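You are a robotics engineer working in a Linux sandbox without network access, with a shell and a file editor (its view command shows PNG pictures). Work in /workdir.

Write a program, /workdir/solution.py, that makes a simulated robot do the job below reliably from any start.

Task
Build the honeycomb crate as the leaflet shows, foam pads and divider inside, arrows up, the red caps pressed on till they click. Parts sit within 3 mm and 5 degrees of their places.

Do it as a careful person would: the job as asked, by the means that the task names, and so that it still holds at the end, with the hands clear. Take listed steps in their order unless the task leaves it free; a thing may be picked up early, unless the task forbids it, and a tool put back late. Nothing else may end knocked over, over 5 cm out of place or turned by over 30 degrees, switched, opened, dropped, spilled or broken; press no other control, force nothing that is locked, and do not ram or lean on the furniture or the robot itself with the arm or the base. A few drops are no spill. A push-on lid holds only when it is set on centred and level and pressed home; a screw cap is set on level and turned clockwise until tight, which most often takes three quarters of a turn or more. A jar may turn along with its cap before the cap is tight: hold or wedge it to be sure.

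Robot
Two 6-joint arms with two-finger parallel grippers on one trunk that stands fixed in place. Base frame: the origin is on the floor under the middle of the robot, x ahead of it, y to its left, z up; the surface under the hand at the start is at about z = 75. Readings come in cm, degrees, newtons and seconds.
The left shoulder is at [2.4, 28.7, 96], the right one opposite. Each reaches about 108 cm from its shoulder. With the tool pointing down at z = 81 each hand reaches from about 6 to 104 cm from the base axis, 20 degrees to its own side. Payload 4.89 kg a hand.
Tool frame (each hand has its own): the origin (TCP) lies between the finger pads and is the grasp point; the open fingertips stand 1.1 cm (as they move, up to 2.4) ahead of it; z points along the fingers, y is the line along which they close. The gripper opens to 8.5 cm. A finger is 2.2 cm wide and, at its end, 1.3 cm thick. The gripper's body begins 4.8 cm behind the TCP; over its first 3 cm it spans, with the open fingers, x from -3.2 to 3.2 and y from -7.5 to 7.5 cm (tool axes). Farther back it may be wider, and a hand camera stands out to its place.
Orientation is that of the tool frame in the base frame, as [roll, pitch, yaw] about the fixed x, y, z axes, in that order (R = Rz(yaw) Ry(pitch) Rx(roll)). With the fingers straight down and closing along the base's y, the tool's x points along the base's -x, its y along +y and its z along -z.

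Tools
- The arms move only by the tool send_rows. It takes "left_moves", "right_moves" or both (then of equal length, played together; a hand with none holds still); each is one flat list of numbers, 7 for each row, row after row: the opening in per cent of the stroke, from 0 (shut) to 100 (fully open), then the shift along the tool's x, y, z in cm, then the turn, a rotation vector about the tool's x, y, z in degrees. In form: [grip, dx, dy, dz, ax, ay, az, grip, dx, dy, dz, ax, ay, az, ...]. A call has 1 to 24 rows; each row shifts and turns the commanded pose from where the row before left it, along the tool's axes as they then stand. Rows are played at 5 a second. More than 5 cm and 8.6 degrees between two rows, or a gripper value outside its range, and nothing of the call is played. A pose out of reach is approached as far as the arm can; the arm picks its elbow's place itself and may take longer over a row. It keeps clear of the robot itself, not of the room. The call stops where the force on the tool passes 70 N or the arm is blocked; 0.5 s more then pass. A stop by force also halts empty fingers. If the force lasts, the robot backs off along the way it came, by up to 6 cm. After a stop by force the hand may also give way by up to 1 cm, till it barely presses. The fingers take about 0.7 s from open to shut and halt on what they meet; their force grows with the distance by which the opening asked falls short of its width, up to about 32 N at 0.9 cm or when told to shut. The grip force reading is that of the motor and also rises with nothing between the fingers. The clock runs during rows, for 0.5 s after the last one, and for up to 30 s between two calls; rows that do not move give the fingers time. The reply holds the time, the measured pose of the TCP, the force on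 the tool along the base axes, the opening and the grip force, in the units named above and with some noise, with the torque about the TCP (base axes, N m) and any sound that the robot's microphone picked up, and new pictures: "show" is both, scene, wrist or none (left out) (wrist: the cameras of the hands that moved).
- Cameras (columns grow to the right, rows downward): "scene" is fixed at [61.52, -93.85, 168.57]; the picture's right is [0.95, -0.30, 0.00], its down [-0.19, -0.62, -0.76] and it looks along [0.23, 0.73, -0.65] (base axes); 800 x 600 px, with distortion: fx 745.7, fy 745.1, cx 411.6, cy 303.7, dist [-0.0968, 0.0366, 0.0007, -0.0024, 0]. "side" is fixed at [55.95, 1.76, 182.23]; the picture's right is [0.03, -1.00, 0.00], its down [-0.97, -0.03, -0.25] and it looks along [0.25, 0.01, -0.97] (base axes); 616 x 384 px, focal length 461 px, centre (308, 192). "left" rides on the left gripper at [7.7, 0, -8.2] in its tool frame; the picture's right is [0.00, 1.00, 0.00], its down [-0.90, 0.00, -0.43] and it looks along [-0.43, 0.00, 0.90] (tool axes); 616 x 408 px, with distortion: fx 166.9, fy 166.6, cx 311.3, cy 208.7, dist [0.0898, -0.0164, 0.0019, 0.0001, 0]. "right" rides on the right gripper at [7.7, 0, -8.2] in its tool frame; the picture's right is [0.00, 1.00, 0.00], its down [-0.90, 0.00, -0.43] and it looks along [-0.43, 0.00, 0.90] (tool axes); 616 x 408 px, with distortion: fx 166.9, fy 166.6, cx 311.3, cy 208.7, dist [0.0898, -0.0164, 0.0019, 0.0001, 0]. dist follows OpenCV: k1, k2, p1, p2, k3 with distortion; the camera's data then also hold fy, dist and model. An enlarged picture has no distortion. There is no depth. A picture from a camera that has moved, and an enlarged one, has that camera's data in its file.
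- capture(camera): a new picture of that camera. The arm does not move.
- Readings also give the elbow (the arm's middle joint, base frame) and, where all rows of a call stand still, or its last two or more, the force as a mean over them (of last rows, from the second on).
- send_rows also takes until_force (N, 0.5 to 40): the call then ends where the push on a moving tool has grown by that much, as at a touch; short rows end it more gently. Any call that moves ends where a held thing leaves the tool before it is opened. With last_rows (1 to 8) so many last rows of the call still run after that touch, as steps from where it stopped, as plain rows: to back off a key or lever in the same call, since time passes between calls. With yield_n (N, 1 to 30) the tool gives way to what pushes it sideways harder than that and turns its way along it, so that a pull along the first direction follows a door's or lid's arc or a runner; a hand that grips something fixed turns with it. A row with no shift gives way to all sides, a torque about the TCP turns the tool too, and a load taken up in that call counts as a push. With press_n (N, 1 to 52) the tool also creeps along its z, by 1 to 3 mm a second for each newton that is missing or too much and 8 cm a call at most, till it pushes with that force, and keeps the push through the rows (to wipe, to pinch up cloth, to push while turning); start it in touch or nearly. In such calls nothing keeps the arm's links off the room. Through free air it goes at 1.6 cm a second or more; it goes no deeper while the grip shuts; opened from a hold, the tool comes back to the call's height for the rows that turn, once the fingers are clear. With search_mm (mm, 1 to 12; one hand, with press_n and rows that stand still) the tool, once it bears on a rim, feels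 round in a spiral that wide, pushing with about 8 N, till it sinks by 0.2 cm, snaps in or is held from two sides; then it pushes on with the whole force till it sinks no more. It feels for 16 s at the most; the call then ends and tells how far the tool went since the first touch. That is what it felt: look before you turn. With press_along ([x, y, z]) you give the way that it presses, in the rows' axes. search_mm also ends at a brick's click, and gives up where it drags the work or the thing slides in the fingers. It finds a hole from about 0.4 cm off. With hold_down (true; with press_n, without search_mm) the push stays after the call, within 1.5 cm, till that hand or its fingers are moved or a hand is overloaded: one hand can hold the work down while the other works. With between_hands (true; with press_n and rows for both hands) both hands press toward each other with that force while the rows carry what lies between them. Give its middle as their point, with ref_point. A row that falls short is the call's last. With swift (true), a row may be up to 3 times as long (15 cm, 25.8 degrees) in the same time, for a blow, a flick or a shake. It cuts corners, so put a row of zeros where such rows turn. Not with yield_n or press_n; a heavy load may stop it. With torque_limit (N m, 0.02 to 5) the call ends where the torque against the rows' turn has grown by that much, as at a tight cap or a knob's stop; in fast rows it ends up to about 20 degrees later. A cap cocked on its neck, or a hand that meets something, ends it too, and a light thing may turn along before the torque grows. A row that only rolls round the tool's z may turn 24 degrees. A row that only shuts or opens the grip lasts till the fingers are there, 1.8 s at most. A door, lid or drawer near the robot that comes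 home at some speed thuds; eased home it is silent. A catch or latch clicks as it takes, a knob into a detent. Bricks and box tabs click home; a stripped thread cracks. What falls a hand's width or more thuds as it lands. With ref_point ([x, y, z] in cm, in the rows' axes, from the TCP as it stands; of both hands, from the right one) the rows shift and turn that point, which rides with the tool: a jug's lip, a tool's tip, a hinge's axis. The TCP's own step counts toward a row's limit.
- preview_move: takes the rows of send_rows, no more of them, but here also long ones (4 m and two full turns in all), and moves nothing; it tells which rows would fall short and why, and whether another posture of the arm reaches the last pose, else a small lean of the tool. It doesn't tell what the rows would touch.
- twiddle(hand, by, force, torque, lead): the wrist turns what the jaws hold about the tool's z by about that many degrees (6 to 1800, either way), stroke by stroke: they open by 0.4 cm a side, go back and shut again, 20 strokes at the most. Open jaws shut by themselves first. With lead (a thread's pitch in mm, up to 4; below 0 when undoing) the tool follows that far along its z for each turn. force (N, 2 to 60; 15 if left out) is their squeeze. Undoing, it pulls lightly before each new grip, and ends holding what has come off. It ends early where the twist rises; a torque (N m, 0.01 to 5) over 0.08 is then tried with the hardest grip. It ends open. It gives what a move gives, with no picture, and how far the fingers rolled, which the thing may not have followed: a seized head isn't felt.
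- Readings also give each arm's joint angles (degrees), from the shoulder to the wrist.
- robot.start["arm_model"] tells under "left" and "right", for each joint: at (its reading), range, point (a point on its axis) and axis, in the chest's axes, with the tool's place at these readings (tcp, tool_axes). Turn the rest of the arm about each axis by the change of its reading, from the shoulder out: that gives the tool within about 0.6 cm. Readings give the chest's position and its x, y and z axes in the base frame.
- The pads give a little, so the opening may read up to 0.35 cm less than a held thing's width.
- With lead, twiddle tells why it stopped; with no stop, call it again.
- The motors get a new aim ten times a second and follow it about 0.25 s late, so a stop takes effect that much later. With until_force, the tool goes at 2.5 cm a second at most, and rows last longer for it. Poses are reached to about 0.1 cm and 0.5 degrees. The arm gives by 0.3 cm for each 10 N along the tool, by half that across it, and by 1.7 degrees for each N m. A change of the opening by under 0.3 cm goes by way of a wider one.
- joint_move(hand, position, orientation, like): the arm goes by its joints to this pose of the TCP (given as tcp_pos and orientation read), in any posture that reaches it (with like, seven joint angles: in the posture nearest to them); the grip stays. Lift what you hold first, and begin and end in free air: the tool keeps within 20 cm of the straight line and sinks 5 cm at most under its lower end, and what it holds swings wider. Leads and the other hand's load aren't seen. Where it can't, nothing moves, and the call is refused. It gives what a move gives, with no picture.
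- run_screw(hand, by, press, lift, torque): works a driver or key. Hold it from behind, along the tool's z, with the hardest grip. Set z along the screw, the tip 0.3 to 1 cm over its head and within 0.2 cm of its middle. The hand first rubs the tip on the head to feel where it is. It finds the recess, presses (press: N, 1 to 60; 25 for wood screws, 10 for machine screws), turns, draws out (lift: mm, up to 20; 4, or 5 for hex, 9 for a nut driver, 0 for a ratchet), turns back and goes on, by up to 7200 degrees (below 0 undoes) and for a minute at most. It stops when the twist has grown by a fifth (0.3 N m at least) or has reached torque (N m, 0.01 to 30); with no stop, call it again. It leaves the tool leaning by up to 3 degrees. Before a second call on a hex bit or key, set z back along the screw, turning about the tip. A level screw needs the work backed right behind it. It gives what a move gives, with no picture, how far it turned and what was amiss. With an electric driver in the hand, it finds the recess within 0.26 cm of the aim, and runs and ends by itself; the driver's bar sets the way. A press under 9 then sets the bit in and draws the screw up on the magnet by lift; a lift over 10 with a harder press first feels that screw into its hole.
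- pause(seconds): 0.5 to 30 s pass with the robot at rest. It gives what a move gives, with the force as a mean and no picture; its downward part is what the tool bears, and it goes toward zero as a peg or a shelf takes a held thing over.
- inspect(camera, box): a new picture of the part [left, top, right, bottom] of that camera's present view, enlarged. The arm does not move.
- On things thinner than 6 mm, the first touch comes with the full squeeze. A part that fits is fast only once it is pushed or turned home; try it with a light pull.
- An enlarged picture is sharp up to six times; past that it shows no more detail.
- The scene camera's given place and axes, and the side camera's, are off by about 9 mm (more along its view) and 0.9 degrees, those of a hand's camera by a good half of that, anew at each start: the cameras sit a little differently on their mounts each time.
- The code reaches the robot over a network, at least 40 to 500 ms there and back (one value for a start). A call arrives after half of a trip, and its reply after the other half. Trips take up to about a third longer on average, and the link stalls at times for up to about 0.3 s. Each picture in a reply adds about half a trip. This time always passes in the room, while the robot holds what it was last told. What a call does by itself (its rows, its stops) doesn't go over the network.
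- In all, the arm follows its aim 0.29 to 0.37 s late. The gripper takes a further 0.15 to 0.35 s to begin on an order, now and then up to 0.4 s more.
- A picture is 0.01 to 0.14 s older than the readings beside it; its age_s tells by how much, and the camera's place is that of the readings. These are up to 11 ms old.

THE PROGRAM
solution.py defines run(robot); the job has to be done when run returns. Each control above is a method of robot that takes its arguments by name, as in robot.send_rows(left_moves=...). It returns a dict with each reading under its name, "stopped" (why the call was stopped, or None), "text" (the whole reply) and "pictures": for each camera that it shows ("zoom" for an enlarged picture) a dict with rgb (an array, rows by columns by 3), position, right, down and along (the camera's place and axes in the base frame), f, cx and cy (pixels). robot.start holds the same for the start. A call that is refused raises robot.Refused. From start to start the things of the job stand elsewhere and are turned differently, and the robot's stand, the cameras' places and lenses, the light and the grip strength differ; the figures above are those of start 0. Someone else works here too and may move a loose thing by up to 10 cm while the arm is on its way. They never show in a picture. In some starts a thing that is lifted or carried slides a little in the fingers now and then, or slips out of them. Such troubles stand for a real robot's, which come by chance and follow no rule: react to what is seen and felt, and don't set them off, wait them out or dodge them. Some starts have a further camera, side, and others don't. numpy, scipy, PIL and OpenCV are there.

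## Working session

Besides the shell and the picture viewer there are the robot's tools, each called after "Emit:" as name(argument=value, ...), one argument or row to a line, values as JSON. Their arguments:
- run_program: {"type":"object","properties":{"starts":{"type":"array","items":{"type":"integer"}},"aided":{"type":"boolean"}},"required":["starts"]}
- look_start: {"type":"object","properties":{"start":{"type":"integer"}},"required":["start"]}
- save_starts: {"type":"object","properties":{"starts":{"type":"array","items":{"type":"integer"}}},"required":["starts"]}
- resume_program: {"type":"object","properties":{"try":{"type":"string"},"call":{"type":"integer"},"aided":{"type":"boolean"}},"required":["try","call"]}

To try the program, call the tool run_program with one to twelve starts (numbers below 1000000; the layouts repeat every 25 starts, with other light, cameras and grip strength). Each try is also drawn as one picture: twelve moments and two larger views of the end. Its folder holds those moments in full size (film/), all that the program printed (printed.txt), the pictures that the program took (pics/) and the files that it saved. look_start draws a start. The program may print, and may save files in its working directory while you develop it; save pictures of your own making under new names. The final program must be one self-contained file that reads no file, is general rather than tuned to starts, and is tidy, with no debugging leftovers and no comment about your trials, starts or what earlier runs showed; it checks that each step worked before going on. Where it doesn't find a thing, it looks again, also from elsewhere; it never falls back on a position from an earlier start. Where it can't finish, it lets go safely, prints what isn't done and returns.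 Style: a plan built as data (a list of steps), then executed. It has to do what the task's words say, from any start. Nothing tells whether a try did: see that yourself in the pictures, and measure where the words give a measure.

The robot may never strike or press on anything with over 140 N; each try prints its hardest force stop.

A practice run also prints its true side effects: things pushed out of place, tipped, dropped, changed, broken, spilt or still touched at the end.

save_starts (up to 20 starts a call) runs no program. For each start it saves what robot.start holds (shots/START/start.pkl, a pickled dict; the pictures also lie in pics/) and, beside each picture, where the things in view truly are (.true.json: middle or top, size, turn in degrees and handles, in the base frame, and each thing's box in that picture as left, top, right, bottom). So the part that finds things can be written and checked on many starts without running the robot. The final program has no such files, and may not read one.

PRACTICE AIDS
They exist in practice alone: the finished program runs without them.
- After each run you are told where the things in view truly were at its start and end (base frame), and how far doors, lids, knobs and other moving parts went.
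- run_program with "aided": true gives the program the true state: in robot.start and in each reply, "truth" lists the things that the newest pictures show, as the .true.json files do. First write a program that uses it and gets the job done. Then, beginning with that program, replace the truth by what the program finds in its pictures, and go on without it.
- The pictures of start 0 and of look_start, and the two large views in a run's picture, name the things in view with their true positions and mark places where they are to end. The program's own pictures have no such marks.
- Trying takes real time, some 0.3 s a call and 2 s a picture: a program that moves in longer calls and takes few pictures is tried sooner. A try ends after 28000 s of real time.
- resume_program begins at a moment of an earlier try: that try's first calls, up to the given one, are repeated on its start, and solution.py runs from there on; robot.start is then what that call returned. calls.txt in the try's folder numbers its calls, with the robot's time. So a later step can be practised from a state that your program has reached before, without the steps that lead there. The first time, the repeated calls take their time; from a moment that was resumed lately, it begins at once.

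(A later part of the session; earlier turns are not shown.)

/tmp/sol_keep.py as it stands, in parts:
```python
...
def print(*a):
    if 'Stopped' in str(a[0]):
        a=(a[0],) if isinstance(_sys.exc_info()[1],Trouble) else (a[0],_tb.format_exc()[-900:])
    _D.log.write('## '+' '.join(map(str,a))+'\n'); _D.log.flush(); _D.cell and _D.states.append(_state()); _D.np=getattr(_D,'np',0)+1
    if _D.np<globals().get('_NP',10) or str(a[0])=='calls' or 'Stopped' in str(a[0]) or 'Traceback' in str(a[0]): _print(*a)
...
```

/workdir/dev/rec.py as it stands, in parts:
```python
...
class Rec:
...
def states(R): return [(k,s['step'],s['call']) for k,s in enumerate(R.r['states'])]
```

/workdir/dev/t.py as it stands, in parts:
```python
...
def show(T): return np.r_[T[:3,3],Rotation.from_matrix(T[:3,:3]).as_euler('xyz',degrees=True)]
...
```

Emit:
run_program(
  starts=[61,62,63],
  aided=true,
)

```text
start 61: the program ran to its end; ended at 1612 s after 862 calls; force stops 0; side effects: none; picture: runs/030_start61/film.png
truly, at the start (base frame, cm): corner post middle [90.5, -16.0, 82.1], turned -90.0 degrees; corner post middle [90.5, -20.0, 82.1], turned 0.0 degrees; corner post middle [89.5, -25.0, 82.1], turned 90.0 degrees; corner post middle [89.5, -31.0, 82.1], turned 180.0 degrees; short wall middle [66.4, -24.5, 80.8], turned -90.0 degrees; short wall middle [69.7, -24.5, 80.8], turned -90.0 degrees; white divider middle [73.0, -24.5, 80.0], turned -90.0 degrees; long wall middle [76.3, -24.5, 80.8], turned -90.0 degrees; long wall middle [79.6, -24.5, 80.8], turned -90.0 degrees; foam pad middle [90.3, 28.9, 76.0], turned -89.0 degrees; foam pad middle [98.8, 26.1, 76.0], turned -96.0 degrees; crate lid middle [75.4, 36.1, 77.2], turned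 -90.0 degrees; corner cap middle [96.5, 2.1, 75.9], turned 8.0 degrees; corner cap middle [92.1, 11.6, 75.9], turned 14.0 degrees; corner cap middle [90.5, 2.5, 75.9], turned 20.0 degrees; corner cap middle [89.4, -5.9, 75.9], turned -6.0 degrees
truly, at the end (base frame, cm): corner post middle [81.8, -5.9, 86.6], turned 90.0 degrees; corner post middle [68.4, -5.9, 86.6], turned 0.0 degrees; corner post middle [81.8, 14.0, 86.6], turned 178.0 degrees; corner post middle [68.5, 14.1, 86.6], turned -90.0 degrees; short wall middle [75.0, -6.4, 85.3], turned 180.0 degrees; short wall middle [75.2, 14.6, 85.3], turned 0.0 degrees; white divider middle [75.1, 4.0, 84.5], turned -90.0 degrees; long wall middle [67.9, 4.2, 85.3], turned -91.0 degrees; long wall middle [82.3, 4.1, 85.3], turned -90.0 degrees; foam pad middle [78.8, 4.0, 81.3], turned -90.0 degrees; foam pad middle [71.3, 4.1, 81.3], turned -90.0 degrees; crate lid middle [75.4, 36.1, 77.2], turned -90.0 degrees; corner cap middle [94.1, 38.9, 75.9], turned 33.0 degrees; corner cap middle [89.2, 34.9, 75.9], turned 2.0 degrees; corner cap middle [89.1, 27.9, 75.9], turned 15.0 degrees; corner cap middle [95.2, 25.9, 75.9], turned 1.0 degrees
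the fingers did not get hold of the lid; trying again
there is no free way for the left hand; trying again
there is no free way for the left hand; trying again
there is no free way for the left hand; trying again
there is no free way for the left hand; trying again
there is no free way for the left hand; trying again
there is no free way for the left hand; trying again
Stopped: there is no free way for the left hand. Not done:
there is no free way for the left hand
there is no free way for the left hand
there is no free way for the left hand
calls 862 pictures 211 cpu 214 clock 1611.8 wall 1170 threads 2

start 62: the program ran to its end; ended at 1605 s after 727 calls; force stops 0; side effects: none; picture: runs/030_start62/film.png
truly, at the start (base frame, cm): corner post middle [90.5, -16.0, 82.1], turned -90.0 degrees; corner post middle [90.5, -20.0, 82.1], turned 0.0 degrees; corner post middle [89.5, -25.0, 82.1], turned 90.0 degrees; corner post middle [89.5, -31.0, 82.1], turned 180.0 degrees; short wall middle [66.4, -24.5, 80.8], turned -90.0 degrees; short wall middle [69.7, -24.5, 80.8], turned -90.0 degrees; white divider middle [73.0, -24.5, 80.0], turned -90.0 degrees; long wall middle [76.3, -24.5, 80.8], turned -90.0 degrees; long wall middle [79.6, -24.5, 80.8], turned -90.0 degrees; foam pad middle [89.9, 28.5, 76.0], turned -89.0 degrees; foam pad middle [102.8, 30.4, 76.0], turned -62.0 degrees; crate lid middle [73.5, 37.3, 77.2], turned -80.0 degrees; corner cap middle [91.4, 17.0, 75.9], turned 10.0 degrees; corner cap middle [89.8, 5.7, 75.9], turned -7.0 degrees; corner cap middle [89.9, 0.3, 75.9], turned -5.0 degrees; corner cap middle [90.7, -8.6, 75.9], turned -3.0 degrees
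truly, at the end (base frame, cm): corner post middle [81.7, -5.9, 86.6], turned 90.0 degrees; corner post middle [68.4, -5.8, 86.6], turned 0.0 degrees; corner post middle [81.7, 14.1, 86.6], turned 179.0 degrees; corner post middle [68.4, 14.1, 86.6], turned -90.0 degrees; short wall middle [75.0, 14.6, 85.3], turned 180.0 degrees; short wall middle [81.4, -27.4, 77.3], turned 91.0 degrees; white divider middle [75.1, 4.1, 84.5], turned -90.0 degrees; long wall middle [67.9, 4.1, 85.3], turned -90.0 degrees; long wall middle [82.3, 4.1, 85.3], turned -90.0 degrees; foam pad middle [78.8, 4.2, 81.3], turned -90.0 degrees; foam pad middle [71.2, 4.2, 81.3], turned -90.0 degrees; crate lid middle [73.5, 37.3, 77.2], turned -80.0 degrees; corner cap middle [88.2, 36.1, 75.9], turned -4.0 degrees; corner cap middle [89.1, 29.1, 75.9], turned -14.0 degrees; corner cap middle [93.2, 40.9, 75.9], turned 51.0 degrees; corner cap middle [95.1, 27.0, 75.9], turned 5.0 degrees
the pad slipped out of the fingers; trying again
there is no free way for the right hand; trying again
there is no free way for the right hand; trying again
the short wall cannot be set down where it is to go; trying again
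no hand can get at the short wall; trying again
no hand can get at the short wall; trying again
no hand can get at the short wall; trying again
no hand can get at the short wall; trying again
no hand can get at the short wall; trying again
no hand can get at the short wall; trying again
no hand can get at the short wall; trying again
Stopped: no hand can get at the short wall. Not done:
calls 727 pictures 172 cpu 146 clock 1604.8 wall 1062 threads 2

start 63: the program ran to its end; ended at 1871 s after 693 calls; force stops 0; side effects: kd long1 on the floor; picture: runs/030_start63/film.png
truly, at the start (base frame, cm): corner post middle [90.5, -16.0, 82.1], turned -90.0 degrees; corner post middle [90.5, -20.0, 82.1], turned 0.0 degrees; corner post middle [89.5, -25.0, 82.1], turned 90.0 degrees; corner post middle [89.5, -31.0, 82.1], turned 180.0 degrees; short wall middle [66.4, -24.5, 80.8], turned -90.0 degrees; short wall middle [69.7, -24.5, 80.8], turned -90.0 degrees; white divider middle [73.0, -24.5, 80.0], turned -90.0 degrees; long wall middle [76.3, -24.5, 80.8], turned -90.0 degrees; long wall middle [79.6, -24.5, 80.8], turned -90.0 degrees; foam pad middle [89.2, 31.7, 76.0], turned -94.0 degrees; foam pad middle [96.4, 31.5, 76.0], turned -92.0 degrees; crate lid middle [74.9, 36.1, 77.2], turned -92.0 degrees; corner cap middle [96.8, 2.5, 75.9], turned 3.0 degrees; corner cap middle [91.4, 12.6, 75.9], turned -21.0 degrees; corner cap middle [89.9, 7.2, 75.9], turned -17.0 degrees; corner cap middle [93.9, -6.7, 75.9], turned -2.0 degrees
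truly, at the end (base frame, cm): corner post middle [81.9, -6.0, 86.6], turned 90.0 degrees; corner post middle [68.6, -6.1, 86.6], turned 0.0 degrees; corner post middle [81.9, 13.9, 86.6], turned -180.0 degrees; corner post middle [68.6, 13.8, 86.6], turned -90.0 degrees; short wall middle [67.3, -24.5, 80.8], turned -90.0 degrees; short wall middle [70.6, -24.5, 80.8], turned -90.0 degrees; white divider middle [75.3, 3.8, 84.5], turned -90.0 degrees; long wall middle [76.3, -24.5, 80.8], turned -90.0 degrees; long wall middle [45.7, -1.5, 0.5], turned 67.0 degrees; foam pad middle [78.9, 4.0, 81.3], turned -90.0 degrees; foam pad middle [71.5, 4.0, 81.3], turned -90.0 degrees; crate lid middle [74.9, 36.1, 77.2], turned -92.0 degrees; corner cap middle [95.0, 25.0, 75.9], turned 3.0 degrees; corner cap middle [92.3, 39.9, 75.9], turned 92.0 degrees; corner cap middle [89.0, 29.0, 75.9], turned -15.0 degrees; corner cap middle [92.0, 34.0, 75.9], turned 28.0 degrees
the fingers did not get hold of the cap; trying again
there is no free way for the right hand; trying again
there is no free way for the right hand; trying again
there is no free way for the right hand; trying again
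  #487 left [59.69, -15.88, 98.03] [ 0.6  0.3 -0.4]  ['heard: thud, thud']
the long wall is not to be found; trying again
Stopped: the long wall is not to be found. Not done:
calls 693 pictures 201 cpu 373 clock 1870.7 wall 1311 threads 2
```

```bash
cd /workdir; for r in 61 62 63; do echo "--- $r"; grep -n -E '^(## |== |   hold)' runs/030_start$r/log.txt | grep -v "hold \(pad\|cap\)" | sed -E 's/ +/ /g' | cut -c1-120 | awk '/== 5 /{p=1} p' | grep -v "no hand can get" | head -70; done
```

```text
--- 61
238:== 5 set a corner post
251:## HANDOVER post from right
260: hold post True 0.09 1.1 
273:## now left width 3.13 tool [ 0.55 -1.57 4.42 180. 60. -90. ]
282: hold post True 0.03 0.4 
293:== 6 set a corner post
309:## HANDOVER post from right
320: hold post True 0.04 0.3 
330:## now left width 3.07 tool [ -0.42 0.55 1.94 180. -55. -0. ]
331:## HANDOVER post from left
340: hold post True 0.07 0.4 
351:## now right width 3.11 tool [ 0.26 0.55 8.66 180. -25. 180. ]
361: hold post True 0.07 0.5 
371:== 7 set a corner post
383:## HANDOVER post from right
392: hold post True 0.09 0.3 
401:## now left width 3.11 tool [ -1.73 0.55 2.35 180. 65. 180. ]
411: hold post True 0.06 0.2 
423:== 8 set a corner post
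437:## HANDOVER post from right
447: hold post True 0.06 0.7 
456:## now left width 3.1 tool [ -0.51 0.55 1.72 180. -70. -0. ]
457:## HANDOVER post from left
466: hold post True 0.02 0.5 
477:## now right width 3.12 tool [ -0.03 0.55 8.69 180. 0. 180. ]
487: hold post True 0.08 0.5 
497:== 9 stand the divider
508:## HANDOVER divider from right
516: hold divider True 2.87 4.5 SLID
517:## now right width 1.0 tool [ 0.46 0.09 11.87 -179.14 4.41 -179.89]
527: hold divider True 2.95 5.5 SLID
537:== 10 look over the crate
554:== 11 slide in a long wall
566:## HANDOVER long wall from right
574: hold long wall True 0.65 0.9 
586:## now left width 1.0 tool [ 5.17 -0. 10.55 180. 40. -0. ]
594: hold long wall True 0.81 1.6 
610:== 12 slide in a long wall
621:## HANDOVER long wall from right
629: hold long wall True 1.11 1.4 SLID
630:## now right width 0.99 tool [ 0.93 -0.06 10.32 179.49 -1.32 179.93]
638: hold long wall True 0.96 1.1 SLID
661:== 13 look over the crate
680:== 14 slide in a short wall
694:## HANDOVER short wall from right
703: hold short wall True 0.33 1.0 
704:## now right width 1.0 tool [ 2.65 -0.05 10.08 179.82 -10.98 179.89]
714: hold short wall True 0.11 1.1 
744: hold short wall True 0.04 0.3 
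774: hold short wall True 0.05 1.0 
805: hold short wall True 0.05 0.4 
824:== 15 slide in a short wall
837:## HANDOVER short wall from right
848: hold short wall True 0.22 0.4 
849:## now right width 0.98 tool [ -2.27 -0. 9.69 179.98 0.35 -179.91]
863: hold short wall True 0.43 1.9 
880:== 16 look over the crate
917:== 17 put on the lid
1002:## the fingers did not get hold of the lid; trying again
1024:## there is no free way for the left hand; trying again
1041:## there is no free way for the left hand; trying again
1058:## there is no free way for the left hand; trying again
1076:## there is no free way for the left hand; trying again
1093:## there is no free way for the left hand; trying again
1111:## there is no free way for the left hand; trying again
1127:## Stopped: there is no free way for the left hand. Not done:
1128:## there is no free way for the left hand
1129:## there is no free way for the left hand
1130:## there is no free way for the left hand
1131:## there is no free way for the left hand
--- 62
258:== 5 set a corner post
272:## HANDOVER post from right
282: hold post True 0.02 0.5 
294:## now left width 3.05 tool [ 0.55 -1.61 4.41 180. 60. -90. ]
303: hold post True 0.02 0.1 
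314:== 6 set a corner post
327:## HANDOVER post from right
338: hold post True 0.05 0.5 
346:## now left width 3.06 tool [ 0.55 0.54 1.78 180. 75. 90. ]
347:## HANDOVER post from left
356: hold post True 0.05 0.3 
365:## now right width 3.09 tool [ 0.55 0.38 8.67 180. -40. -90. ]
375: hold post True 0.05 0.4 
386:== 7 set a corner post
402:## HANDOVER post from right
412: hold post True 0.07 0.5 
420:## now left width 3.17 tool [ -1.68 0.55 5.95 180. 75. 180. ]
430: hold post True 0.03 0.6 
440:== 8 set a corner post
455:## HANDOVER post from right
464: hold post True 0.10 3.0 
477:## now left width 3.16 tool [ -0.38 0.55 1.84 180. 55. 180. ]
478:## HANDOVER post from left
488: hold post True 0.03 0.8 
499:## now right width 3.12 tool [ 0. 0.55 8.83 180. 0. 180. ]
509: hold post True 0.02 0.5 
523:== 9 stand the divider
534:## HANDOVER divider from right
542: hold divider True 3.17 4.7 SLID
543:## now right width 1.02 tool [ 0.86 0.04 12.04 179.71 4.67 -179.7 ]
552: hold divider True 2.95 5.0 SLID
562:== 10 look over the crate
579:== 11 slide in a long wall
591:## HANDOVER long wall from right
599: hold long wall True 1.22 2.9 SLID
610:## now left width 0.97 tool [ 6.38 -0. 10.36 180. 35. -0. ]
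617: hold long wall True 1.32 3.0 SLID
633:== 12 slide in a long wall
644:## HANDOVER long wall from right
652: hold long wall True 2.05 3.5 SLID
653:## now right width 1.01 tool [ 1.15 0.02 10.57 -179.81 3.51 -179.47]
661: hold long wall True 1.70 3.3 SLID
680:== 13 look over the crate
698:== 14 slide in a short wall
711:## HANDOVER short wall from right
721: hold short wall True 0.72 2.9 
722:## now right width 1.0 tool [ -2.55 0.02 9.87 179.77 -12.92 -0.04]
724:## there is no free way for the right hand; trying again
732: hold short wall True 0.54 0.2 
741: hold short wall True 0.34 1.0 
751: hold short wall True 0.04 0.3 
760: hold short wall True 0.20 1.2 
820:## there is no free way for the right hand; trying again
830: hold short wall True 1.57 2.4 SLID
840: hold short wall True 0.95 0.9 SLID
852: hold short wall True 2.17 16.4 SLID
860: hold short wall True 1.98 4.2 SLID
867:## the short wall cannot be set down where it is to go; trying again
932:## HANDOVER short wall from right
941: hold short wall True 0.79 2.0 
942:## now right width 0.97 tool [ -2.37 0. 9.52 -179.76 -11.95 0.24]
953: hold short wall True 0.34 1.7 
974:== 15 slide in a short wall
989:## calls 727 pictures 172 cpu 146 clock 1604.8 wall 1062 threads 2
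--- 63
276:== 5 set a corner post
290:## HANDOVER post from right
299: hold post True 0.05 0.4 
313:## now left width 3.08 tool [ 0.55 -1.56 4.38 180. 60. -90. ]
322: hold post True 0.05 0.2 
334:== 6 set a corner post
350:## HANDOVER post from right
359: hold post True 0.04 1.2 
369:## now left width 3.07 tool [ 0.55 -0.49 1.7 180. 80. -90. ]
370:## HANDOVER post from left
379: hold post True 0.02 0.2 
387:## now right width 3.13 tool [ 0.26 0.55 8.63 180. -30. 180. ]
396: hold post True 0.23 1.4 
406:== 7 set a corner post
419:## HANDOVER post from right
428: hold post True 0.06 0.8 
438:## now left width 3.12 tool [ -1.83 0.55 5.93 180. 75. 180. ]
447: hold post True 0.07 0.5 
459:== 8 set a corner post
471:## HANDOVER post from right
482: hold post True 0.03 0.4 
490:## now left width 3.08 tool [ 0.55 -0.5 1.47 0. -80. -90. ]
491:## HANDOVER post from left
501: hold post True 0.03 0.3 
512:## now right width 3.06 tool [ 0.04 0.55 8.74 180. 0. 180. ]
521: hold post True 0.04 0.3 
531:== 9 stand the divider
543:## HANDOVER divider from right
550: hold divider True 1.15 0.8 SLID
559:## now left width 0.99 tool [ 10.14 0. 7.96 180. -40. 180. ]
567: hold divider True 0.92 1.6 SLID
568:## HANDOVER divider from left
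576: hold divider True 4.08 2.8 SLID
577:## now left width 0.99 tool [ 9.47 0.07 10.75 -176.82 -43.47 177.95]
586: hold divider True 3.98 2.0 SLID
587:## HANDOVER divider from left
595: hold divider True 1.00 0.8 SLID
603:## now right width 1.01 tool [ -0.03 0. 8.09 180. 0. 180. ]
611: hold divider True 0.61 3.4 
623:== 10 look over the crate
641:== 11 slide in a long wall
653:## HANDOVER long wall from right
661: hold long wall True 1.15 0.5 SLID
669:## there is no free way for the right hand; trying again
671:## there is no free way for the right hand; trying again
673:## there is no free way for the right hand; trying again
676:## #487 left [59.69, -15.88, 98.03] [ 0.6 0.3 -0.4] ['heard: thud, thud']
821:## the long wall is not to be found; trying again
954:## Stopped: the long wall is not to be found. Not done:
957:## calls 693 pictures 201 cpu 373 clock 1870.7 wall 1311 threads 2
```

```bash
cd /workdir; sed -n 917,1045p runs/030_start61/log.txt | grep -v "fit.* \(post\|wall\|divider\|pad\|base\|cap\) " | cut -c1-190 | sed -E 's/ +/ /g' | head -50; echo; sed -n 653,677p runs/030_start63/log.txt | cut -c1-170| sed -E 's/ +/ /g'
```

```text
== 17 put on the lid
690 t=1386.2 left rows=24 p=[35.07, -29.22, 75.45] o=[139.4, -37.3, 115.9] w=6.21 F=[-0.2 0. -0.1] 
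691 t=1388.4 left rows=23 p=[51.61, -23.69, 82.49] o=[147.9, -13.6, 139.6] w=6.21 F=[ 0.1 0.1 -0.2] 
692 t=1390.8 left rows=24 10 p=[52.99, -26.35, 81.04] o=[148.0, -13.4, 139.4] w=6.21 F=[ 0. -0.1 -0.7] 
693 t=1392.0 left rows=24 10 p=[53.08, -26.52, 80.76] o=[148.1, -13.1, 139.4] w=6.21 F=[-0.3 0.1 -0.7] 
694 t=1393.2 left rows=24 10 p=[53.29, -26.65, 80.55] o=[148.2, -12.7, 139.2] w=6.21 F=[-0.1 1.2 0.5] 
695 t=1394.4 left rows=24 10 p=[53.27, -26.88, 80.35] o=[148.3, -12.5, 139.0] w=6.21 F=[ 0. 0.5 -0.6] 
696 t=1395.4 left rows=24 10 p=[53.41, -26.87, 80.27] o=[148.4, -12.3, 139.0] w=6.21 F=[-0.4 0. 0.8] 
697 t=1396.4 left rows=9 10 p=[53.39, -27.09, 80.14] o=[148.4, -12.3, 138.4] w=6.21 F=[-0.4 0.3 0.3] 
 fit297 fit lid v[138] [75.5 36.06 74.96 0. 0. 89.74] e=0.91 c=0.67 err [ 0.1 -0.04 0.01] tilt 0.0/0
 fit298 fit lid v[138] [75.5 36.05 74.96 0. 0. 89.71] e=0.91 c=0.67 err [ 0.1 -0.05 0.01] tilt 0.0/0
699 t=1397.9 left rows=24 6 p=[53.55, -27.12, 80.05] o=[148.5, -12.0, 138.5] w=6.21 F=[-0.4 0.4 0.6] 
700 t=1398.9 left rows=24 6 p=[53.59, -27.22, 79.95] o=[148.6, -11.8, 138.4] w=6.21 F=[ 0.5 0.4 -0.9] 
701 t=1399.9 left rows=24 6 p=[53.63, -27.28, 79.83] o=[148.6, -11.7, 138.3] w=6.21 F=[ 0.3 0. -0.5] 
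702 t=1401.1 left rows=24 6 p=[53.75, -27.47, 79.74] o=[148.8, -11.2, 138.2] w=6.21 F=[-0.2 -0.1 0.7] 
703 t=1402.3 left rows=24 6 p=[53.94, -27.61, 79.67] o=[148.9, -10.8, 137.8] w=6.21 F=[ 0.3 -0.3 0.3] 
704 t=1403.2 left rows=15 6 p=[53.98, -27.71, 79.49] o=[149.0, -10.8, 137.8] w=6.21 F=[-0.3 0.2 0.5] 
705 t=1404.4 left rows=24 6 p=[54.08, -27.9, 79.4] o=[149.2, -10.3, 137.8] w=6.21 F=[ 0. -0.3 -0.7] 
706 t=1405.4 left rows=24 6 p=[54.14, -28.01, 79.27] o=[149.2, -10.3, 137.2] w=6.21 F=[0.1 0.2 0.3] 
707 t=1406.4 left rows=24 6 p=[54.18, -28.08, 79.17] o=[149.2, -10.1, 137.2] w=6.21 F=[ 0.2 -0.6 0. ] 
708 t=1407.4 left rows=24 6 p=[54.26, -28.19, 79.16] o=[149.3, -9.7, 137.2] w=6.21 F=[0.5 0.1 0.4] 
709 t=1408.4 left rows=24 6 p=[54.27, -28.28, 79.04] o=[149.4, -9.6, 137.1] w=6.21 F=[-0.1 0.2 0. ] 
710 t=1409.5 left rows=15 6 p=[54.34, -28.41, 78.99] o=[149.5, -9.4, 136.9] w=6.21 F=[-0.6 -0.3 -1. ] 
711 t=1410.5 left rows=24 6 p=[54.38, -28.49, 78.92] o=[149.5, -9.3, 136.9] w=6.21 F=[-0.6 -0.5 0. ] 
712 t=1411.5 left rows=24 6 p=[54.45, -28.59, 78.81] o=[149.6, -9.0, 136.7] w=6.21 F=[0.4 0.5 0.1] 
713 t=1412.5 left rows=24 6 p=[54.48, -28.65, 78.76] o=[149.6, -8.9, 136.6] w=6.21 F=[ 0.7 0.3 -0.3] 
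714 t=1413.5 left rows=24 6 p=[54.55, -28.77, 78.72] o=[149.7, -8.7, 136.5] w=6.21 F=[ 0. -0.5 -0.2] 
715 t=1414.5 left rows=24 6 p=[54.67, -28.81, 78.61] o=[149.8, -8.5, 136.4] w=6.21 F=[1.1 0.4 0.7] 
716 t=1415.7 left rows=17 6 p=[54.74, -29.04, 78.53] o=[149.9, -8.0, 136.4] w=6.21 F=[-0.3 0.5 0.2] 
717 t=1416.7 left rows=24 6 p=[54.79, -29.06, 78.53] o=[150.0, -7.9, 136.3] w=6.21 F=[ 0.8 -0.3 -0.2] 
718 t=1417.7 left rows=24 6 p=[54.85, -29.21, 78.44] o=[150.0, -7.8, 135.8] w=6.21 F=[ 0.1 -0.7 0.1] 
719 t=1418.6 left rows=24 6 p=[54.89, -29.32, 78.32] o=[150.1, -7.5, 135.8] w=6.21 F=[-0.6 -0.1 0.7] 
720 t=1419.6 left rows=24 6 p=[54.92, -29.37, 78.31] o=[150.1, -7.4, 135.7] w=6.21 F=[0. 0. 0.8] 
721 t=1420.8 left rows=24 6 p=[55.12, -29.49, 78.2] o=[150.3, -7.0, 135.7] w=6.21 F=[-0.3 -0.6 0.2] 
722 t=1422.0 left rows=18 6 p=[55.09, -29.7, 78.13] o=[150.3, -6.7, 135.3] w=6.21 F=[ 0.4 0.1 -0.2] 
723 t=1423.0 left rows=24 6 p=[55.15, -29.79, 78.04] o=[150.4, -6.6, 135.2] w=6.21 F=[ 0.4 0.6 -0.3] 
724 t=1424.0 left rows=24 6 p=[55.22, -29.96, 78.01] o=[150.5, -6.1, 135.3] w=6.21 F=[-0.4 -0.7 0. ] 
725 t=1425.0 left rows=24 6 p=[55.28, -30.01, 77.91] o=[150.6, -6.0, 135.2] w=6.21 F=[-0.7 -0.3 -0.3] 
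726 t=1426.0 left rows=24 6 p=[55.31, -30.11, 77.92] o=[150.6, -5.8, 135.1] w=6.21 F=[0. 0.6 0.1] 
727 t=1427.0 left rows=24 6 p=[55.34, -30.18, 77.8] o=[150.6, -5.7, 135.0] w=6.21 F=[-0.7 0.8 -1.2] 
728 t=1428.0 left rows=19 6 p=[55.41, -30.3, 77.74] o=[150.7, -5.4, 134.9] w=6.21 F=[-0.1 1. 0.1] 
729 t=1429.0 left rows=24 6 p=[55.55, -30.34, 77.73] o=[150.8, -5.3, 134.8] w=6.21 F=[ 0.1 -0.3 -0.2] 
730 t=1430.1 left rows=24 6 p=[55.56, -30.39, 77.72] o=[150.8, -5.1, 134.7] w=6.21 F=[0.2 0.1 1. ] 
731 t=1431.2 left rows=24 6 p=[55.58, -30.64, 77.62] o=[150.9, -4.8, 134.3] w=6.21 F=[-0.2 0.1 0.3] 
732 t=1432.2 left rows=24 6 p=[55.63, -30.73, 77.46] o=[151.0, -4.7, 134.1] w=6.21 F=[-0.6 0.2 -0.1] 
733 t=1433.2 left rows=24 6 p=[55.78, -30.77, 77.53] o=[151.0, -4.4, 134.0] w=6.21 F=[-0.1 0.1 -0.1] 
734 t=1434.2 left rows=19 6 p=[55.81, -30.87, 77.41] o=[151.1, -4.3, 133.9] w=6.21 F=[-0.3 -1. 0. ] 
735 t=1435.2 left rows=24 6 p=[55.84, -30.95, 77.4] o=[151.1, -4.1, 133.8] w=6.21 F=[ 0.1 0.5 -0.6] 
736 t=1436.4 left rows=24 6 p=[55.91, -31.03, 77.35] o=[151.2, -3.7, 133.9] w=6.21 F=[0. 0.4 0.7] 
737 t=1437.4 left rows=24 6 p=[55.95, -31.17, 77.24] o=[151.3, -3.6, 133.8] w=6.21 F=[0.2 0.3 0.2] 

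## HANDOVER long wall from right
471 t=1080.4 left rows=13 p=[51.93, 31.95, 108.0] o=[-179.7, -0.5, -179.9] w=8.53 F=[-0.1 -1.1 -0.5] 
472 t=1086.0 right rows=17 p=[66.05, -19.24, 102.02] o=[178.9, -44.0, 153.4] w=0.99 F=[ 0.6 -0.3 -0.6] 
473 t=1087.7 right rows=4 10 p=[66.09, -19.13, 100.37] o=[178.9, -44.0, 153.4] w=0.99 F=[-0.2 0.2 -0.3] 
474 t=1092.8 left rows=21 p=[59.6, -15.76, 113.15] o=[179.3, 0.6, 152.8] w=2.01 F=[ 0.1 -0.2 0.4] 
 fit247 fit long wall v[118, 119] [ 61.01 -16.4 91.09 -0.33 -24.02 152.8 ] e=0.95 c=0.90 err [ 0.2 -0.05 -1.27] tilt 24.0/24
 fit248 fit long wall v[118, 119] [ 60.72 -16.3 92.44 -0.56 -27.6 152.5 ] e=0.93 c=0.90 err [ 0.14 -0.11 -0.06] tilt 27.6/24
 fit249 fit long wall v[118, 119] [ 61.01 -16.4 91.09 -0.33 -24.02 152.8 ] e=0.95 c=0.90 err [ 0.2 -0.05 -1.27] tilt 24.0/24
 hold long wall True 1.15 0.5 SLID
477 t=1095.3 left rows=3 6 p=[59.62, -15.87, 111.85] o=[179.8, 0.5, 152.8] w=2.01 F=[ 0.3 -1. 0.2] 
478 t=1096.3 left rows=1 6 p=[59.59, -15.77, 111.74] o=[179.8, 0.5, 152.8] w=2.01 F=[0.2 0.2 0.3] 
479 t=1100.8 left rows=18 6 p=[59.74, -15.89, 103.16] o=[179.8, 0.5, 152.8] w=2.01 F=[0.6 0.3 0.8] 
480 t=1101.8 left rows=1 6 p=[59.79, -15.83, 102.83] o=[179.8, 0.5, 152.8] w=2.01 F=[-0.3 0.2 0.1] 
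481 t=1103.3 left rows=1 p=[59.77, -15.85, 102.81] o=[179.8, 0.5, 152.8] w=0.99 F=[-0.2 -0.5 -0.3] 
482 t=1105.4 right rows=1 p=[66.08, -19.14, 100.39] o=[179.1, -44.0, 153.7] w=2.0 F=[ 0.1 -0.3 0.1] 
483 t=1109.8 right rows=18 10 p=[71.62, -22.07, 106.88] o=[179.1, -43.9, 153.7] w=2.0 F=[ 0.5 -0.5 0. ] 
## there is no free way for the right hand; trying again
484 t=1112.0 left rows=6 20 p=[59.93, -15.83, 105.78] o=[-179.8, 0.0, 152.8] w=0.99 F=[-0.2 0.2 0.3] 
## there is no free way for the right hand; trying again
485 t=1114.3 left rows=6 20 p=[59.8, -15.89, 108.75] o=[-179.4, -0.1, 152.8] w=0.99 F=[ 0.1 0.4 -0.3] 
## there is no free way for the right hand; trying again
486 t=1120.1 left rows=24 4 p=[59.76, -15.92, 98.03] o=[-179.2, 0.2, 152.9] w=0.99 F=[1.1 0.5 0.4] stopped in row 24 (left hand): the force on the tool changed by as much
487 t=1122.2 left rows=1 p=[59.69, -15.88, 98.03] o=[-179.3, -0.3, 152.9] w=1.98 F=[ 0.6 0.3 -0.4] ['heard: thud, thud']
## #487 left [59.69, -15.88, 98.03] [ 0.6 0.3 -0.4] ['heard: thud, thud']
488 t=1125.0 left rows=10 10 p=[59.86, -15.89, 103.0] o=[-179.4, -0.7, 152.9] w=1.98 F=[0.1 0.2 0.6] 
```

```bash
cd /workdir; grep " left rows" runs/030_start61/log.txt | awk '$1>600 && $1<692' | cut -c1-150| sed -E 's/ +/ /g' | tail -12; grep " right rows" runs/030_start61/log.txt | awk '$1>600 && $1<700' | cut -c1-150| sed -E 's/ +/ /g' | tail -3; sed -n '686,692p' runs/030_start61/calls.txt | cut -c1-400; python3 - <<'E'
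exec(open('/workdir/dev/rec.py').read())
R=Rec('030_start61'); print(states(R)[12:22])
for s in R.r['states']:
    if s['step'] in (14,15,16,17): print(s['step'],s['call'],s['readings']['left_joint angles'],s['readings']['right_joint angles'],show(s['hands']['left'][1]).round(0),s['readings']['left_tcp_pos'],s['readings']['left_orientation'])
    if s['step']==17: break
E
```

```text
678 t=1363.4 left rows=24 10 p=[34.04, -28.82, 76.01] o=[140.4, -38.4, 116.4] w=8.48 F=[ 0. -0.1 0.6] 
679 t=1364.7 left rows=5 10 p=[33.27, -29.07, 75.71] o=[140.5, -38.2, 116.3] w=8.48 F=[ 0. -0.4 0.5] 
681 t=1368.9 left rows=24 p=[33.23, -28.98, 75.7] o=[139.9, -37.6, 117.6] w=8.48 F=[-0.8 -0.1 -0.1] 
682 t=1369.9 left rows=24 p=[33.23, -28.81, 75.7] o=[139.1, -36.8, 119.3] w=8.48 F=[-0.1 0.8 -0.5] 
683 t=1370.8 left rows=5 p=[33.39, -28.86, 75.73] o=[139.0, -36.5, 119.5] w=8.48 F=[ 0. -0.3 -0.9] 
684 t=1372.0 left rows=24 10 p=[33.76, -28.95, 75.63] o=[139.1, -36.2, 119.2] w=8.48 F=[ 0.8 -0.4 0. ] 
685 t=1373.2 left rows=24 10 p=[34.09, -29.11, 75.61] o=[139.1, -35.8, 118.8] w=8.48 F=[0. 0. 0.] 
686 t=1374.5 left rows=24 10 p=[34.48, -29.17, 75.52] o=[139.2, -35.7, 118.7] w=8.48 F=[-0.3 -0.5 -0.9] 
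687 t=1375.7 left rows=24 10 p=[34.81, -29.27, 75.38] o=[139.1, -35.2, 118.6] w=8.48 F=[ 0.2 -0.1 0.4] 
688 t=1376.9 left rows=19 10 p=[35.15, -29.45, 75.38] o=[139.8, -35.2, 117.8] w=8.48 F=[-0.4 0.9 -0.5] 
690 t=1386.2 left rows=24 p=[35.07, -29.22, 75.45] o=[139.4, -37.3, 115.9] w=6.21 F=[-0.2 0. -0.1] 
691 t=1388.4 left rows=23 p=[51.61, -23.69, 82.49] o=[147.9, -13.6, 139.6] w=6.21 F=[ 0.1 0.1 -0.2] 
659 t=1325.7 right rows=1 p=[72.84, -6.4, 90.32] o=[179.6, -2.1, 180.0] w=1.97 F=[0.6 0.3 0.4] 
660 t=1328.8 right rows=11 10 p=[72.82, -6.4, 95.18] o=[179.2, -2.3, -179.9] w=1.97 F=[0.4 0. 0.8] 
663 t=1333.2 right rows=13 p=[55.74, -15.67, 112.8] o=[179.4, 34.9, -135.4] w=8.52 F=[-0.8 0.1 -1.2] 
686 1374.5 s send_rows
687 1375.7 s send_rows
688 1376.9 s send_rows
689 1377.1 s inspect
690 1386.2 s send_rows
691 1388.4 s send_rows
692 1390.8 s send_rows
[(12, 12, 445), (13, 13, 485), (14, 14, 493), (15, 15, 617), (16, 16, 662), (17, 17, 689), (18, 17, 772), (19, 17, 786), (20, 17, 796), (21, 17, 806)]
14 493 [11.9, 28.5, 0.0, 80.0, 125.1, 72.1, -44.9] [5.0, -8.1, 0.0, 113.2, 133.4, 68.9, -34.2] [  74.    7.  102. -180.   24.  120.] [73.76, 6.44, 101.8] [-179.6, 24.3, 120.7]
15 617 [6.3, -1.5, 0.0, 89.6, 98.9, 96.0, -55.9] [33.0, 53.8, 0.0, 42.1, 104.5, 95.3, -147.2] [ 56.  24. 113. 180.  35. 135.] [56.88, 25.48, 118.05] [167.7, 1.2, 118.3]
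16 662 [63.4, 48.1, 0.0, 72.8, 83.4, 120.8, -39.4] [17.4, 39.6, 0.0, 63.8, 101.4, 88.5, 17.3] [ 56.  24. 113. 180.  35. 135.] [32.19, -12.65, 81.71] [-174.0, -46.7, 64.0]
17 689 [68.5, 88.4, 0.0, 2.1, 51.4, 126.4, 6.4] [4.3, -7.5, 0.0, 112.5, 132.6, 67.8, -35.0] [ 72.   4. 102. 180.  24. 180.] [35.15, -29.45, 75.38] [139.8, -35.2, 117.8]
```

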